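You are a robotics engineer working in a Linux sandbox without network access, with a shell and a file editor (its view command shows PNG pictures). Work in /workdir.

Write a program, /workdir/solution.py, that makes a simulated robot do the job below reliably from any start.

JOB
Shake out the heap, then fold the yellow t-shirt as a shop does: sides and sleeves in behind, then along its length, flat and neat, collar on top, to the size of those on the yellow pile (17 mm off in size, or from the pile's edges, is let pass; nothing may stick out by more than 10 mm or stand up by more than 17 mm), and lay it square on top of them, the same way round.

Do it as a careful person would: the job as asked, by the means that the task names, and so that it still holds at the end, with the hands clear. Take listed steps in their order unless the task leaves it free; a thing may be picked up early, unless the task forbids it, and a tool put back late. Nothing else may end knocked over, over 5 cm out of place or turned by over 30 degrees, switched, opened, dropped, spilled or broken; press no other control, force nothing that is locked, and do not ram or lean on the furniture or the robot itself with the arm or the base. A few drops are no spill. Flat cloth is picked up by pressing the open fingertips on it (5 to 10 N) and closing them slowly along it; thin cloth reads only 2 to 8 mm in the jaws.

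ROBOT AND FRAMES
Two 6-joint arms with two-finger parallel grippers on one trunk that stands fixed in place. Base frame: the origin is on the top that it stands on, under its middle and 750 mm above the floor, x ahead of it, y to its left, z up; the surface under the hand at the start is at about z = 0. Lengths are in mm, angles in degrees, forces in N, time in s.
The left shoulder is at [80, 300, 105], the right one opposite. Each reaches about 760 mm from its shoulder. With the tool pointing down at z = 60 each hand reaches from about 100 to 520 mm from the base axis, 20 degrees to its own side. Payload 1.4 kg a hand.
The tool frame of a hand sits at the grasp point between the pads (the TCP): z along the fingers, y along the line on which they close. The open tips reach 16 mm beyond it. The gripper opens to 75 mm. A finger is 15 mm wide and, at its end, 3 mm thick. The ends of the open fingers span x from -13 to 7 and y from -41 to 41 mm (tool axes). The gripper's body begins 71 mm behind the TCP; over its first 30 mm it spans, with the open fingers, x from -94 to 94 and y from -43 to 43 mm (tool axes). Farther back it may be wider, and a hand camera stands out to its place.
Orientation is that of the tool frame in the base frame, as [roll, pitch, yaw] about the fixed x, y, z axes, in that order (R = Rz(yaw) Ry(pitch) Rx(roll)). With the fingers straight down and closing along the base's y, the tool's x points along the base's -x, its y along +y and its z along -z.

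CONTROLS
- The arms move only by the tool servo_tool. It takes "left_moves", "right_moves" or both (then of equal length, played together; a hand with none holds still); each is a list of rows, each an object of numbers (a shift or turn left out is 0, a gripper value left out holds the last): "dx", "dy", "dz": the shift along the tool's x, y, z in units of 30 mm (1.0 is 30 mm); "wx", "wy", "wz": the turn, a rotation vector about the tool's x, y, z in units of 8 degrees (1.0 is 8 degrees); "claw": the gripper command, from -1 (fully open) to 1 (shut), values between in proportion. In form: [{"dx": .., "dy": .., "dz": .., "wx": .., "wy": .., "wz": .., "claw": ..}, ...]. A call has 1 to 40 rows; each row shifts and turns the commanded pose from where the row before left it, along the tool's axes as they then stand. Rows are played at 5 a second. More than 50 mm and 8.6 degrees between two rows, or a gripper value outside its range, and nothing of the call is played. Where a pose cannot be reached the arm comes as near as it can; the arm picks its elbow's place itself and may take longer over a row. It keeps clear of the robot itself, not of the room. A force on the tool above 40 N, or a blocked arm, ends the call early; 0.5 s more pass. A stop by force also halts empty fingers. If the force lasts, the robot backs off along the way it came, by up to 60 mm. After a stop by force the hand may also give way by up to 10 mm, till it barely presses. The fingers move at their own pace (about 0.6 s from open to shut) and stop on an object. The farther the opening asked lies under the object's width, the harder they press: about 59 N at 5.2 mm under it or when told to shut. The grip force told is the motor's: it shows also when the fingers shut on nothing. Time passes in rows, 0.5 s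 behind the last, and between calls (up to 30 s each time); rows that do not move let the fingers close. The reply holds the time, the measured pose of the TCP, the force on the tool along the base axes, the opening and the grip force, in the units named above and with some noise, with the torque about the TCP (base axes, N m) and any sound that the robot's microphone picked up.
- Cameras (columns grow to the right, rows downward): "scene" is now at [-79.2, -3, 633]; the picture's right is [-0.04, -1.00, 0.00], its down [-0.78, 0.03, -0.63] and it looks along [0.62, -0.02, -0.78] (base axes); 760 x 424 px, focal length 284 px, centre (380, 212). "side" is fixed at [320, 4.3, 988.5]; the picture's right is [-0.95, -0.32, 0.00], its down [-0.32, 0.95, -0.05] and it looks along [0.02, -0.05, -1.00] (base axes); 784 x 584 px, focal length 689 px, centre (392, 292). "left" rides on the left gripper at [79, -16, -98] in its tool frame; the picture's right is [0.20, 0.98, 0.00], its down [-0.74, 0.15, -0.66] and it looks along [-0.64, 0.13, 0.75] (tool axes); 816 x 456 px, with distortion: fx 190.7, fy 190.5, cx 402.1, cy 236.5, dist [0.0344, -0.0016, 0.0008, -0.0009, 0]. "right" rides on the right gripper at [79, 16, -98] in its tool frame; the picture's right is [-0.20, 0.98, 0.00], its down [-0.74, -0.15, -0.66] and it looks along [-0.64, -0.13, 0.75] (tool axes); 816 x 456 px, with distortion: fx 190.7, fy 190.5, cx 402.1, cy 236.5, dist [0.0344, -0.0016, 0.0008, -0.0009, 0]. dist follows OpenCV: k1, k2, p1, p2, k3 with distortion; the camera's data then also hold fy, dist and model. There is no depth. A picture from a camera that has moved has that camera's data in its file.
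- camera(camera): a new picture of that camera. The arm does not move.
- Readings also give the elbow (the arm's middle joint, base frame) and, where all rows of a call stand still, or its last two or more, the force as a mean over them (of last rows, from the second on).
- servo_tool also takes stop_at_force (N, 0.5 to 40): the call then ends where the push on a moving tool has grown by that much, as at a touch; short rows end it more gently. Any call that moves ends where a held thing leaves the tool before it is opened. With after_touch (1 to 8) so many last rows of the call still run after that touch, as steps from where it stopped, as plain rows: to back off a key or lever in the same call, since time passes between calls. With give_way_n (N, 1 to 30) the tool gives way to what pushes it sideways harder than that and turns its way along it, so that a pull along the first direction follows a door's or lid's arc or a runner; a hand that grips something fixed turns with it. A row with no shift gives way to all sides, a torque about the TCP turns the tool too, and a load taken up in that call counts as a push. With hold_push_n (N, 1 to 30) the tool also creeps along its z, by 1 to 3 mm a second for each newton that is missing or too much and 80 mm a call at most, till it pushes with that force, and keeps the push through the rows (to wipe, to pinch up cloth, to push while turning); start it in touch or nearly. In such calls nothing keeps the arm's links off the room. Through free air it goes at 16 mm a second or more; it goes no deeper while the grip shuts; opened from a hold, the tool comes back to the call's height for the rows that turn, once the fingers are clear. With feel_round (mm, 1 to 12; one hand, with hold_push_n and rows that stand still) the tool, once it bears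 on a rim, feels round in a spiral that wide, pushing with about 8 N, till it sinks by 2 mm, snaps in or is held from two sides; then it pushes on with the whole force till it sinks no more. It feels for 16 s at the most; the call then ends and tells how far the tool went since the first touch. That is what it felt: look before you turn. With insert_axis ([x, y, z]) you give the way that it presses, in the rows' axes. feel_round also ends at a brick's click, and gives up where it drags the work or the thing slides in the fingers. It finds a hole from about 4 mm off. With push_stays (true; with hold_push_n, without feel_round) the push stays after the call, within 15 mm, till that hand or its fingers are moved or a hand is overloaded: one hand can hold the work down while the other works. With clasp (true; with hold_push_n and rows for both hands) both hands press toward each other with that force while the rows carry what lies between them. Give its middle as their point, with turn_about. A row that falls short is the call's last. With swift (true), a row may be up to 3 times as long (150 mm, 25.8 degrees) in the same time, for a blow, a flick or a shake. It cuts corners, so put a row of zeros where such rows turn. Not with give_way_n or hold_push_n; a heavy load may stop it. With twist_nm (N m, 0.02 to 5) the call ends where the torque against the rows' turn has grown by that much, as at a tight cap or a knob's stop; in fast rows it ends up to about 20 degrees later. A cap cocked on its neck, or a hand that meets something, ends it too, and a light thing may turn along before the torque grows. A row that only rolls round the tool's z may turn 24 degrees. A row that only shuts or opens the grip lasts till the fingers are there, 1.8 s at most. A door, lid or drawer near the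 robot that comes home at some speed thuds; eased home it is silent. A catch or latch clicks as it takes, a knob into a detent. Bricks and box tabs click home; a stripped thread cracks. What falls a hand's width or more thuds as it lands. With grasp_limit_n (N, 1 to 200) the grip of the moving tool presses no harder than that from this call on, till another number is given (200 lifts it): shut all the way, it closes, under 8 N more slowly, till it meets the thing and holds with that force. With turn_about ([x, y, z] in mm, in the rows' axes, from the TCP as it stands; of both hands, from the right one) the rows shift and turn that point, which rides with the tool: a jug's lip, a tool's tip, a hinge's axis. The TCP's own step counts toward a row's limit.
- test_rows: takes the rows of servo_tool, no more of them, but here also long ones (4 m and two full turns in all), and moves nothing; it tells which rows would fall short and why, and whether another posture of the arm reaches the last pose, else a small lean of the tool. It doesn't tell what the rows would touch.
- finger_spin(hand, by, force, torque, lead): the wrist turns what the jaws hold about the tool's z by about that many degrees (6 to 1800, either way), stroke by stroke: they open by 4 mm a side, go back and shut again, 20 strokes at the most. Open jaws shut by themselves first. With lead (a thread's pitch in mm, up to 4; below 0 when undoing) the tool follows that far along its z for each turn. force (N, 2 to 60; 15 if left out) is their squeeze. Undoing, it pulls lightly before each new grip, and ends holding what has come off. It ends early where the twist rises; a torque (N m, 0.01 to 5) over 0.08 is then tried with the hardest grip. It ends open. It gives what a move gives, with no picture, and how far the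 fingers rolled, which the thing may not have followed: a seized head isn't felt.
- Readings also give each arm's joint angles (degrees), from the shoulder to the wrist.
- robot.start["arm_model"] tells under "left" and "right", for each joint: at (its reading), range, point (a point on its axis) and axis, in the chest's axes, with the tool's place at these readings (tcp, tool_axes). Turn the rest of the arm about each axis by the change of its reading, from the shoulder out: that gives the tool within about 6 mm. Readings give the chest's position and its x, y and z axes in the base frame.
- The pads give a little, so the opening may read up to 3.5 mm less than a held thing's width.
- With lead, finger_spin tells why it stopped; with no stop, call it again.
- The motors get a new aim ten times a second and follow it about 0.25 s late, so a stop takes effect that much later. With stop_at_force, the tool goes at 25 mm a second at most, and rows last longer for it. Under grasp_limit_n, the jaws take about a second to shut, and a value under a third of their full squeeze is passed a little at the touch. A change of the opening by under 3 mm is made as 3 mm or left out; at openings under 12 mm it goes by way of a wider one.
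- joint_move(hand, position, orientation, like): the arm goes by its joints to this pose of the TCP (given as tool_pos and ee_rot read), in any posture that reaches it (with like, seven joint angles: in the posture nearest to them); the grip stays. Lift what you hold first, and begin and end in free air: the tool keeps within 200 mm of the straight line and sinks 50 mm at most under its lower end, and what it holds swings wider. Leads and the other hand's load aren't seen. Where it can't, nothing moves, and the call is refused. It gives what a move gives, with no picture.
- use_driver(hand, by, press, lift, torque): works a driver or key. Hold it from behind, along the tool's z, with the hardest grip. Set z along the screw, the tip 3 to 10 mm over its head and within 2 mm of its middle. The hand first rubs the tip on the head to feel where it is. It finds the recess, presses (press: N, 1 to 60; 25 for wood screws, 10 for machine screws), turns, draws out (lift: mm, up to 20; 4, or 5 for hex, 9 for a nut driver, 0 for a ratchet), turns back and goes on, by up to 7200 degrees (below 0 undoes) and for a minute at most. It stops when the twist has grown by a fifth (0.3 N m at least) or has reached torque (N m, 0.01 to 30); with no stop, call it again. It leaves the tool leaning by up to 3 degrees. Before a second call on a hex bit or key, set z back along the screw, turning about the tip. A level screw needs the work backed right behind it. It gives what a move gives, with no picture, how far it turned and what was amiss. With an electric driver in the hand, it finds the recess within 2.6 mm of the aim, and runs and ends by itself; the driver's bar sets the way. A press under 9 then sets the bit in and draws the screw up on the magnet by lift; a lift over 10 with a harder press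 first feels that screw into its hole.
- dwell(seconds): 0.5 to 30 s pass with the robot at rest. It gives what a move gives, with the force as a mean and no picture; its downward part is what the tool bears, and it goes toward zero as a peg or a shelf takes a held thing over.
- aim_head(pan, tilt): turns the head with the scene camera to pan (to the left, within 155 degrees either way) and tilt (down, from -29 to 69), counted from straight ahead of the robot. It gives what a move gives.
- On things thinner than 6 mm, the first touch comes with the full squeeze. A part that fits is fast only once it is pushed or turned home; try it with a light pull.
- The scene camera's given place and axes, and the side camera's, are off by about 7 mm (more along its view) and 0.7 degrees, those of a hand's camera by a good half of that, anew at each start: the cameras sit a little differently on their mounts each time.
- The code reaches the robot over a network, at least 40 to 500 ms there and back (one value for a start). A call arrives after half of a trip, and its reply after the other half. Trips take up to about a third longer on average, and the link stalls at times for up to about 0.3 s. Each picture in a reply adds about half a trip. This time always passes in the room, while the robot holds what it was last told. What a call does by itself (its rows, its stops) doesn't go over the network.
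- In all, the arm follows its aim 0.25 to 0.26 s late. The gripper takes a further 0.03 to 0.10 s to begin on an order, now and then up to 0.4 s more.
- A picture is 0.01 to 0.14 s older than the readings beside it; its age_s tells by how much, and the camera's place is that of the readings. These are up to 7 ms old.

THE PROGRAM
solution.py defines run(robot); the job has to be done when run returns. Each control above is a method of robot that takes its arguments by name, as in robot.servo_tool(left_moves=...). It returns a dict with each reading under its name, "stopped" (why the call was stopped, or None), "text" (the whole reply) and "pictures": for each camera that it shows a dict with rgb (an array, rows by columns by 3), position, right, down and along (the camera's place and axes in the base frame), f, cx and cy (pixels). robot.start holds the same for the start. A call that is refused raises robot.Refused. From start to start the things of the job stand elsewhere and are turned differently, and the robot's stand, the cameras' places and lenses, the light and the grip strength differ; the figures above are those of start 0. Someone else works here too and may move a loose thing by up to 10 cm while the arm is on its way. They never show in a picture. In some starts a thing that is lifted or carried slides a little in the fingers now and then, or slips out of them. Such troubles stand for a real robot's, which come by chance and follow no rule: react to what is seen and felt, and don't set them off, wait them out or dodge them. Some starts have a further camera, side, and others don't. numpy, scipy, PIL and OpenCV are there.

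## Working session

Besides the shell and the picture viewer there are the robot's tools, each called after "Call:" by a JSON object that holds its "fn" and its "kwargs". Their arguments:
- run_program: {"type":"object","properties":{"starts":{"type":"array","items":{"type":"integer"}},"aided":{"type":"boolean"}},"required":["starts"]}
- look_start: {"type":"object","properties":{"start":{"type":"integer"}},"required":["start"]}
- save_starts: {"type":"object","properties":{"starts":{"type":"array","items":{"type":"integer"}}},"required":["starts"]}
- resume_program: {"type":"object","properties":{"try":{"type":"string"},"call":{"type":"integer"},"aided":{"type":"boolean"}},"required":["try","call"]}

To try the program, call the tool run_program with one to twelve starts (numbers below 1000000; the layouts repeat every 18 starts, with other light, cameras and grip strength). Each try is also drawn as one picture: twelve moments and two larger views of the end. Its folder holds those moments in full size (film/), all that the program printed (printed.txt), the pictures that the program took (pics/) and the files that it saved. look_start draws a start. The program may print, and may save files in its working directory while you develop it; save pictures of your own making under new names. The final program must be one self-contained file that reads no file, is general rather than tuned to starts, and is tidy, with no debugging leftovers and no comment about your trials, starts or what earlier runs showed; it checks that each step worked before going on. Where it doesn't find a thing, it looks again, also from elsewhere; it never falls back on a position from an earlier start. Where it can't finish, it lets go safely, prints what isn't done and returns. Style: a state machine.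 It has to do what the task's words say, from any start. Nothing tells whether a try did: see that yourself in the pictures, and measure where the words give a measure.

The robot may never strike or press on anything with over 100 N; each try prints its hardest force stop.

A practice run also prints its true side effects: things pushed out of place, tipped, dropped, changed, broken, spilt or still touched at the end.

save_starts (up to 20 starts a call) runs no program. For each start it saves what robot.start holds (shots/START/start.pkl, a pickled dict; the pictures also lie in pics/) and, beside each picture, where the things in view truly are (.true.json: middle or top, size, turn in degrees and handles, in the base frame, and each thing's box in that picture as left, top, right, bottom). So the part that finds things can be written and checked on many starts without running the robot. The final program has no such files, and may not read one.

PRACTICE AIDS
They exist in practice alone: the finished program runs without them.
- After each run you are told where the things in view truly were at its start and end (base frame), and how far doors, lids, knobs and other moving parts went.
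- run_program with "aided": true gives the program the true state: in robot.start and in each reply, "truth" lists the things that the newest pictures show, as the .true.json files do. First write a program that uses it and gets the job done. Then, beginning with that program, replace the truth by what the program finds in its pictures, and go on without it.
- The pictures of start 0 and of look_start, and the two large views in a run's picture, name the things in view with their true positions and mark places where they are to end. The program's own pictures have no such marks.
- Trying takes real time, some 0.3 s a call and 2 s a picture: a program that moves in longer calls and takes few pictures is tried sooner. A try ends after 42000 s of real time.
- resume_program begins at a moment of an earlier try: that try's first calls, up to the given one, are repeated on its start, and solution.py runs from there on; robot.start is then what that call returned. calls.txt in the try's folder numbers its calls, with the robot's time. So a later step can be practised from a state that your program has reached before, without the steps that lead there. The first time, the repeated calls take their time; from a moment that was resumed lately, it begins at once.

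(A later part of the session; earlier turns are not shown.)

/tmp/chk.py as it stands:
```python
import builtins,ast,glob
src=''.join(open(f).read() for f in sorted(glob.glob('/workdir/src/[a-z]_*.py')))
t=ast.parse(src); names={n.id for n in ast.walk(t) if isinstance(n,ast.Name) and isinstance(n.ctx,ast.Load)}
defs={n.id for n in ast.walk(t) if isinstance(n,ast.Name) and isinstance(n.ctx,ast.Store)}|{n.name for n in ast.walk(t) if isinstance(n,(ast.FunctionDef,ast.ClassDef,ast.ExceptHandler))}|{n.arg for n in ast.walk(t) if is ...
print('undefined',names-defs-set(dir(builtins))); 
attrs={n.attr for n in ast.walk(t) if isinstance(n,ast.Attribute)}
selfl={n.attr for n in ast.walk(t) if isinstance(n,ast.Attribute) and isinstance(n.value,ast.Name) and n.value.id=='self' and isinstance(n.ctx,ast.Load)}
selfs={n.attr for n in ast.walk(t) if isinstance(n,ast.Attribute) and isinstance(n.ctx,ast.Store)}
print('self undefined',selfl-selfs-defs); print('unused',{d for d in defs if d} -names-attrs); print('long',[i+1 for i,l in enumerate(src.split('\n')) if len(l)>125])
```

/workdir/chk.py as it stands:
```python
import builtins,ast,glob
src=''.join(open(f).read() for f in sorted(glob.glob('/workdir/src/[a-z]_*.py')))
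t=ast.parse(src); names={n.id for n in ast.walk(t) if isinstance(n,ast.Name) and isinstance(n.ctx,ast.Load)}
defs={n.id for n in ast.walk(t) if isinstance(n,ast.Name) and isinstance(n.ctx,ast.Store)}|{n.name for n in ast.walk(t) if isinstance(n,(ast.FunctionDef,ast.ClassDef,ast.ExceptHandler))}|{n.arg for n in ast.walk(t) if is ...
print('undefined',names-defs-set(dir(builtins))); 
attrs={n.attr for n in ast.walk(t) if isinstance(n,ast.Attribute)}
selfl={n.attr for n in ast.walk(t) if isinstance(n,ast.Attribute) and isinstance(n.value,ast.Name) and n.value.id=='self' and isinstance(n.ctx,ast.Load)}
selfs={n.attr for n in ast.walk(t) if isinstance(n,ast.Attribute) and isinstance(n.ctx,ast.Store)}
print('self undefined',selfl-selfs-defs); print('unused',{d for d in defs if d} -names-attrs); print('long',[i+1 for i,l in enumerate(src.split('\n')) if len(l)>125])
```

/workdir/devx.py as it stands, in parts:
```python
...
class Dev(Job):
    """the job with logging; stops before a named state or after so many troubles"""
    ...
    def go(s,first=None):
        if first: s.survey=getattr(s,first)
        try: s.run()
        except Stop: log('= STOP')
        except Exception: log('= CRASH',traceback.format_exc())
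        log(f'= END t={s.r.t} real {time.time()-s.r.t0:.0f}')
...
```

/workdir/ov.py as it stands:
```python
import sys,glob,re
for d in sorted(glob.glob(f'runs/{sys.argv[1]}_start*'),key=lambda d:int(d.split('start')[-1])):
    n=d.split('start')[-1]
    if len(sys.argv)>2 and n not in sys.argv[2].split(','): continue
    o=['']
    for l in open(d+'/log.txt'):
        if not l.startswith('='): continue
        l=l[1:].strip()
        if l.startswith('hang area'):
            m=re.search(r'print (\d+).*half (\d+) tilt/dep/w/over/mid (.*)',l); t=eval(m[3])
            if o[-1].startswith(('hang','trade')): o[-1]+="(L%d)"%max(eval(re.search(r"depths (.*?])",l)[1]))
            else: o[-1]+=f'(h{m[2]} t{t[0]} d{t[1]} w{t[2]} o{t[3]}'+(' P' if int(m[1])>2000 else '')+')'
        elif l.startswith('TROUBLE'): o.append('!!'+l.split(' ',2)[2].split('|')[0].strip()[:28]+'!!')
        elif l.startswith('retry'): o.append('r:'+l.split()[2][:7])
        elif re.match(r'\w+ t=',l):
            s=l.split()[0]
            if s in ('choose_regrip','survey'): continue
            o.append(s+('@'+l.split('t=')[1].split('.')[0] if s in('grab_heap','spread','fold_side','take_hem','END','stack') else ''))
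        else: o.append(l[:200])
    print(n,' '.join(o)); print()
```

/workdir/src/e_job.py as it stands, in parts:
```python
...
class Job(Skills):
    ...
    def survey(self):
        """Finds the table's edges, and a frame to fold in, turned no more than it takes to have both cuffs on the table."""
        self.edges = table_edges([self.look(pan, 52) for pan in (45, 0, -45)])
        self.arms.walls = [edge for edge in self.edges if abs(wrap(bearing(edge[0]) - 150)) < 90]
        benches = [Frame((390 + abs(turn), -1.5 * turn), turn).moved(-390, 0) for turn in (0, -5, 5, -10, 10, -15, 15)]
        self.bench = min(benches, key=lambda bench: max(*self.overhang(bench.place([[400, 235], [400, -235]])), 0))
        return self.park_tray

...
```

```bash
cd /workdir && sed -i 's/Frame((390 + abs(turn), -1.5 \* turn), turn)/Frame((390 + abs(turn), -turn), turn)/' src/e_job.py && python dry5.py slant | grep -E "^(=|side|len|take|sp|st|sl)"
```

```text
===== slant [28, -116] 15.0
spread 11.2s
take [330, -110] 66.0 [[0, 0, -24], [4, -3, 136]] 13.3s
take [330, 0] 0.0 [[0, 0, -90], [0, 0, 90]] 10.3s
take [146, -84] 15.0 [[-6, 8, -50], [-14, 14, 135]] 13.1s STRAIN 0.55 [right 31/32 [183, -222, 49, -14, 14, 135] slack 9 body 8] STRAIN 0.55 [right 0/5 [183, -222, 49, -14, 14, 135] slack 9 body 8] STRAIN 0.55 [right 0/4 [183, -222, 15, -14, 14, 135] slack 9 body 8]
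side 180 11.9s
side 14.3s STRAIN 0.87 [left 45/46 [214, -223, 49, -7, -11, 35] slack 1 body 49] STRAIN 0.87 [left 59/60 [214, -223, 49, -7, -11, 35] slack 1 body 49] STRAIN 0.87 [left 67/68 [214, -223, 49, -7, -11, 35] slack 1 body 49] STRAIN 0.87 [left 58/59 [214, -223, 49, -7, -11, 35] slack 1 body 49] STRAIN 0.70 [left 0/6 [214, -223, 49, -7, -11, 35] slack 1 body 49] STRAIN 0.59
side 220 12.7s
side 15.7s STRAIN 0.82 [left 45/46 [214, -223, 49, -7, -11, 35] slack 1 body 49] STRAIN 0.82 [left 59/60 [214, -223, 49, -7, -11, 35] slack 1 body 49] STRAIN 0.82 [left 67/68 [214, -223, 49, -7, -11, 35] slack 1 body 49] STRAIN 0.82 [left 58/59 [214, -223, 49, -7, -11, 35] slack 1 body 49] STRAIN 0.48 [left 0/6 [214, -223, 49, -7, -11, 35] slack 1 body 49] STRAIN 0.90 STRAIN 0.79 STRAIN 0.79 STRAIN 0.79
len ((3, -20), (0, -10)) 17.0s STRAIN 0.62 [right 4/5 [167, -138, 11, -23, 34, 124] slack 27 body 7] STRAIN 0.62 [right 0/4 [167, -138, 11, -23, 34, 124] slack 27 body 7]
len ((0, 0), (0, 0)) 17.0s
len ((-12, -8), (-10, 12)) 17.0s STRAIN 0.55 [right 5/6 [168, -136, 12, -25, 36, 124] slack 24 body 8] STRAIN 0.55 [right 0/4 [168, -136, 12, -25, 36, 124] slack 24 body 8]
len ((5, 10), (5, -10)) 16.8s
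slide 9.6s
stack 19.6s
slide 9.6s
stack 19.2s
```

```bash
cd /workdir && cat > solution.py <<'EOF'
exec(open('/workdir/devx.py').read())
@guarded
def run(robot):
    j=Dev(robot); j.limit=720; j.unfold_limit=430; j.max_troubles=4; j.go()
EOF
python chk.py | head -30
```

```text
undefined {'log', 'I'}
self undefined set()
unused {'Job', 'run', '_'}
long [723, 798, 808, 877, 973, 1215, 1246, 1286, 1302, 1329, 1359, 1415, 1470, 1492, 1506]
```

Call:
{"fn": "run_program", "kwargs": {"starts": [181,182,183,184,185,186,187,188,189,193,194,196], "aided": true}}

```text
start 181: the program ran to its end; ended at 398 s after 198 calls; force stops 0; side effects: none; picture: runs/064_start181/film.png
truly, at the start (base frame, mm): yellow t-shirt middle [381.0, -38.0, 33.0], its own corners (two of the hem, then the upper outer ends) [[398.0, -19.0, 1.0], [385.0, -70.0, 2.0], [409.0, -125.0, 1.0], [335.0, 14.0, 1.0]], the middle of its top edge [381.0, -64.0, 69.0], 18% lying open; folded yellow t-shirt middle [323.0, -430.0, 35.0], turned 84.0 degrees; folded yellow t-shirt middle [323.0, -419.0, 14.0], turned 82.0 degrees; stock tray middle [323.0, -427.0, 11.0], turned 83.0 degrees
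truly, at the end (base frame, mm): yellow t-shirt middle [340.0, -427.0, 57.0], its own corners (two of the hem, then the upper outer ends) [[235.0, -467.0, 51.0], [243.0, -373.0, 53.0], [314.0, -413.0, 51.0], [319.0, -420.0, 50.0]], the middle of its top edge [224.0, -419.0, 47.0], 30% lying open; folded yellow t-shirt middle [318.0, -425.0, 35.0], turned 85.0 degrees; folded yellow t-shirt middle [317.0, -415.0, 14.0], turned 84.0 degrees; stock tray middle [317.0, -420.0, 11.0], turned 85.0 degrees
done: the shirt lies folded on the pile

start 182: the program ran to its end; ended at 610 s after 334 calls; force stops 0; side effects: none; picture: runs/064_start182/film.png
truly, at the start (base frame, mm): yellow t-shirt middle [352.0, 95.0, 33.0], its own corners (two of the hem, then the upper outer ends) [[365.0, 117.0, 1.0], [364.0, 65.0, 2.0], [399.0, 17.0, 1.0], [296.0, 136.0, 1.0]], the middle of its top edge [359.0, 70.0, 69.0], 18% lying open; folded yellow t-shirt middle [308.0, -399.0, 35.0], turned 72.0 degrees; folded yellow t-shirt middle [310.0, -394.0, 14.0], turned 70.0 degrees; stock tray middle [309.0, -396.0, 11.0], turned 71.0 degrees
truly, at the end (base frame, mm): yellow t-shirt middle [359.0, 101.0, 34.0], its own corners (two of the hem, then the upper outer ends) [[395.0, 89.0, 1.0], [342.0, 138.0, 1.0], [331.0, 92.0, 24.0], [358.0, 78.0, 6.0]], the middle of its top edge [270.0, 23.0, 16.0], 18% lying open; folded yellow t-shirt middle [319.0, -395.0, 35.0], turned 92.0 degrees; folded yellow t-shirt middle [317.0, -390.0, 14.0], turned 90.0 degrees; stock tray middle [318.0, -390.0, 11.0], turned 91.0 degrees
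fold_side: an edge is not where it was expected
check_stack: the shirt does not lie square on the pile

start 183: the program ran to its end; ended at 574 s after 329 calls; force stops 0; side effects: none; picture: runs/064_start183/film.png
truly, at the start (base frame, mm): yellow t-shirt middle [360.0, 333.0, 33.0], its own corners (two of the hem, then the upper outer ends) [[378.0, 351.0, 1.0], [363.0, 301.0, 2.0], [384.0, 245.0, 1.0], [317.0, 387.0, 1.0]], the middle of its top edge [359.0, 307.0, 69.0], 18% lying open; folded yellow t-shirt middle [322.0, 1.0, 35.0], turned 86.0 degrees; folded yellow t-shirt middle [322.0, 10.0, 14.0], turned 84.0 degrees; stock tray middle [323.0, 4.0, 11.0], turned 85.0 degrees
truly, at the end (base frame, mm): yellow t-shirt middle [332.0, 2.0, 57.0], its own corners (two of the hem, then the upper outer ends) [[237.0, -32.0, 53.0], [242.0, 76.0, 52.0], [335.0, 27.0, 51.0], [282.0, 12.0, 53.0]], the middle of its top edge [217.0, 15.0, 47.0], 29% lying open
fold_side: an edge is not where it was expected
done: the shirt lies folded on the pile

start 184: the program ran to its end; ended at 437 s after 230 calls; force stops 0; side effects: rs tray was pushed out of place; rs tee is still touched; picture: runs/064_start184/film.png
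truly, at the start (base frame, mm): yellow t-shirt middle [324.0, 96.0, 33.0], its own corners (two of the hem, then the upper outer ends) [[340.0, 116.0, 1.0], [331.0, 64.0, 2.0], [358.0, 11.0, 1.0], [275.0, 145.0, 1.0]], the middle of its top edge [326.0, 70.0, 69.0], 18% lying open; folded yellow t-shirt middle [344.0, -266.0, 35.0], turned 119.0 degrees; folded yellow t-shirt middle [341.0, -258.0, 14.0], turned 117.0 degrees; stock tray middle [343.0, -263.0, 11.0], turned 118.0 degrees
truly, at the end (base frame, mm): yellow t-shirt middle [401.0, 10.0, 393.0], its own corners (two of the hem, then the upper outer ends) [[406.0, -19.0, 269.0], [405.0, -130.0, 476.0], [359.0, 8.0, 191.0], [458.0, 106.0, 483.0]], the middle of its top edge [433.0, 108.0, 402.0], 18% lying open
fold_side: a move ended short of its goal

start 185: the program ran to its end; ended at 443 s after 206 calls; force stops 0; side effects: rs tray was pushed out of place; rs tee is still touched; picture: runs/064_start185/film.png
truly, at the start (base frame, mm): yellow t-shirt middle [311.0, 181.0, 33.0], its own corners (two of the hem, then the upper outer ends) [[332.0, 194.0, 1.0], [306.0, 149.0, 2.0], [314.0, 90.0, 1.0], [281.0, 243.0, 1.0]], the middle of its top edge [304.0, 155.0, 69.0], 18% lying open; folded yellow t-shirt middle [294.0, -223.0, 35.0], turned 99.0 degrees; folded yellow t-shirt middle [290.0, -223.0, 14.0], turned 98.0 degrees; stock tray middle [293.0, -220.0, 11.0], turned 99.0 degrees
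truly, at the end (base frame, mm): yellow t-shirt middle [411.0, 20.0, 423.0], its own corners (two of the hem, then the upper outer ends) [[370.0, -30.0, 364.0], [399.0, -253.0, 481.0], [422.0, -76.0, 214.0], [433.0, 258.0, 465.0]], the middle of its top edge [411.0, 161.0, 314.0], 16% lying open
fold_side: an edge is not where it was expected

start 186: the program ran to its end; ended at 448 s after 224 calls; force stops 0; side effects: rs tee is still touched; picture: runs/064_start186/film.png
truly, at the start (base frame, mm): yellow t-shirt middle [304.0, 33.0, 33.0], its own corners (two of the hem, then the upper outer ends) [[326.0, 45.0, 1.0], [298.0, 1.0, 2.0], [304.0, -58.0, 1.0], [277.0, 96.0, 1.0]], the middle of its top edge [296.0, 8.0, 69.0], 18% lying open; folded yellow t-shirt middle [347.0, -409.0, 35.0], turned 109.0 degrees; folded yellow t-shirt middle [343.0, -406.0, 14.0], turned 107.0 degrees; stock tray middle [346.0, -406.0, 11.0], turned 108.0 degrees
truly, at the end (base frame, mm): yellow t-shirt middle [423.0, 24.0, 430.0], its own corners (two of the hem, then the upper outer ends) [[414.0, -191.0, 435.0], [410.0, -157.0, 360.0], [471.0, 79.0, 281.0], [407.0, 114.0, 376.0]], the middle of its top edge [418.0, 197.0, 486.0], 18% lying open

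start 187: the program ran to its end; ended at 444 s after 233 calls; force stops 0; side effects: rs tee is still touched; picture: runs/064_start187/film.png
truly, at the start (base frame, mm): yellow t-shirt middle [318.0, -63.0, 33.0], its own corners (two of the hem, then the upper outer ends) [[333.0, -43.0, 1.0], [326.0, -94.0, 2.0], [356.0, -146.0, 1.0], [266.0, -17.0, 1.0]], the middle of its top edge [322.0, -90.0, 69.0], 18% lying open; folded yellow t-shirt middle [293.0, -483.0, 35.0], turned 95.0 degrees; folded yellow t-shirt middle [289.0, -481.0, 14.0], turned 94.0 degrees; stock tray middle [293.0, -480.0, 11.0], turned 94.0 degrees
truly, at the end (base frame, mm): yellow t-shirt middle [389.0, 150.0, 23.0], its own corners (two of the hem, then the upper outer ends) [[300.0, 4.0, 2.0], [246.0, 96.0, 2.0], [349.0, 152.0, 1.0], [499.0, 110.0, 13.0]], the middle of its top edge [421.0, 170.0, 7.0], 27% lying open
fold_side: an edge is not where it was expected

start 188: the program ran to its end; ended at 446 s after 240 calls; force stops 0; side effects: none; picture: runs/064_start188/film.png
truly, at the start (base frame, mm): yellow t-shirt middle [366.0, -66.0, 33.0], its own corners (two of the hem, then the upper outer ends) [[378.0, -44.0, 1.0], [378.0, -96.0, 2.0], [414.0, -143.0, 1.0], [309.0, -27.0, 1.0]], the middle of its top edge [373.0, -91.0, 69.0], 18% lying open; folded yellow t-shirt middle [338.0, -446.0, 35.0], turned 96.0 degrees; folded yellow t-shirt middle [334.0, -445.0, 14.0], turned 95.0 degrees; stock tray middle [337.0, -443.0, 11.0], turned 96.0 degrees
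truly, at the end (base frame, mm): yellow t-shirt middle [355.0, 19.0, 8.0], its own corners (two of the hem, then the upper outer ends) [[130.0, -37.0, 14.0], [145.0, 40.0, 11.0], [496.0, 57.0, 12.0], [472.0, 66.0, 26.0]], the middle of its top edge [546.0, 24.0, 2.0], 51% lying open; folded yellow t-shirt middle [338.0, -446.0, 35.0], turned 96.0 degrees; folded yellow t-shirt middle [334.0, -445.0, 14.0], turned 95.0 degrees; stock tray middle [337.0, -443.0, 11.0], turned 96.0 degrees
fold_side: an edge is not where it was expected
fold_side: an edge is not where it was expected

start 189: the program ran to its end; ended at 238 s after 125 calls; force stops 0; side effects: rs tee is still touched; picture: runs/064_start189/film.png
truly, at the start (base frame, mm): yellow t-shirt middle [366.0, -91.0, 33.0], its own corners (two of the hem, then the upper outer ends) [[386.0, -76.0, 1.0], [365.0, -124.0, 2.0], [380.0, -182.0, 1.0], [329.0, -33.0, 1.0]], the middle of its top edge [362.0, -118.0, 69.0], 18% lying open; folded yellow t-shirt middle [294.0, -420.0, 35.0], turned 78.0 degrees; folded yellow t-shirt middle [295.0, -410.0, 14.0], turned 76.0 degrees; stock tray middle [294.0, -417.0, 11.0], turned 77.0 degrees
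truly, at the end (base frame, mm): yellow t-shirt middle [319.0, -71.0, 229.0], its own corners (two of the hem, then the upper outer ends) [[353.0, -304.0, 259.0], [303.0, -16.0, 506.0], [319.0, 29.0, 161.0], [341.0, -138.0, 31.0]], the middle of its top edge [257.0, -11.0, 87.0], 15% lying open; folded yellow t-shirt middle [294.0, -420.0, 35.0], turned 78.0 degrees; folded yellow t-shirt middle [295.0, -410.0, 14.0], turned 76.0 degrees; stock tray middle [294.0, -417.0, 11.0], turned 77.0 degrees
take_hem: the fingers hold too little
hang: a move ended short of its goal
hang: a move ended short of its goal

start 193: the program ran to its end; ended at 458 s after 267 calls; force stops 0; side effects: rs tee is still touched; picture: runs/064_start193/film.png
truly, at the start (base frame, mm): yellow t-shirt middle [319.0, -73.0, 33.0], its own corners (two of the hem, then the upper outer ends) [[336.0, -55.0, 1.0], [323.0, -105.0, 2.0], [345.0, -160.0, 1.0], [274.0, -20.0, 1.0]], the middle of its top edge [319.0, -99.0, 69.0], 18% lying open; folded yellow t-shirt middle [309.0, -438.0, 35.0], turned 102.0 degrees; folded yellow t-shirt middle [305.0, -438.0, 14.0], turned 100.0 degrees; stock tray middle [308.0, -435.0, 11.0], turned 101.0 degrees
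truly, at the end (base frame, mm): yellow t-shirt middle [415.0, -26.0, 427.0], its own corners (two of the hem, then the upper outer ends) [[403.0, 227.0, 455.0], [440.0, 49.0, 296.0], [447.0, -241.0, 403.0], [389.0, 49.0, 263.0]], the middle of its top edge [405.0, -178.0, 389.0], 15% lying open
choose_regrip: the shirt does not come open

start 194: the program ran to its end; ended at 266 s after 134 calls; force stops 0; side effects: rs tee on the floor; rs tray was pushed out of place; picture: runs/064_start194/film.png
truly, at the start (base frame, mm): yellow t-shirt middle [216.0, 92.0, 33.0], its own corners (two of the hem, then the upper outer ends) [[210.0, 117.0, 1.0], [246.0, 79.0, 2.0], [305.0, 69.0, 1.0], [148.0, 82.0, 1.0]], the middle of its top edge [239.0, 78.0, 69.0], 18% lying open; folded yellow t-shirt middle [516.0, -195.0, 35.0], turned 126.0 degrees; folded yellow t-shirt middle [508.0, -186.0, 14.0], turned 125.0 degrees; stock tray middle [514.0, -193.0, 11.0], turned 126.0 degrees
truly, at the end (base frame, mm): yellow t-shirt middle [430.0, 175.0, -735.0], its own corners (two of the hem, then the upper outer ends) [[570.0, 149.0, -748.0], [466.0, 161.0, -727.0], [590.0, 262.0, -749.0], [336.0, 68.0, -743.0]], the middle of its top edge [416.0, 91.0, -747.0], 30% lying open; folded yellow t-shirt middle [403.0, -432.0, 35.0], turned 110.0 degrees; folded yellow t-shirt middle [405.0, -429.0, 14.0], turned 108.0 degrees; stock tray middle [402.0, -429.0, 11.0], turned 109.0 degrees
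fold_side: an edge is not where it was expected
hang: no cloth is seen on the table
grab_heap: the heap is not seen

start 196: the program ran to its end; ended at 463 s after 242 calls; force stops 0; side effects: rs tee is still touched; picture: runs/064_start196/film.png
truly, at the start (base frame, mm): yellow t-shirt middle [390.0, -102.0, 33.0], its own corners (two of the hem, then the upper outer ends) [[402.0, -80.0, 1.0], [402.0, -132.0, 2.0], [437.0, -180.0, 1.0], [334.0, -62.0, 1.0]], the middle of its top edge [397.0, -128.0, 69.0], 18% lying open; folded yellow t-shirt middle [321.0, -454.0, 35.0], turned 114.0 degrees; folded yellow t-shirt middle [318.0, -448.0, 14.0], turned 112.0 degrees; stock tray middle [320.0, -451.0, 11.0], turned 113.0 degrees
truly, at the end (base frame, mm): yellow t-shirt middle [419.0, 53.0, 386.0], its own corners (two of the hem, then the upper outer ends) [[458.0, -102.0, 294.0], [417.0, -182.0, 451.0], [373.0, 81.0, 330.0], [470.0, 182.0, 279.0]], the middle of its top edge [428.0, 154.0, 464.0], 20% lying open
hang: the shirt does not come open
```

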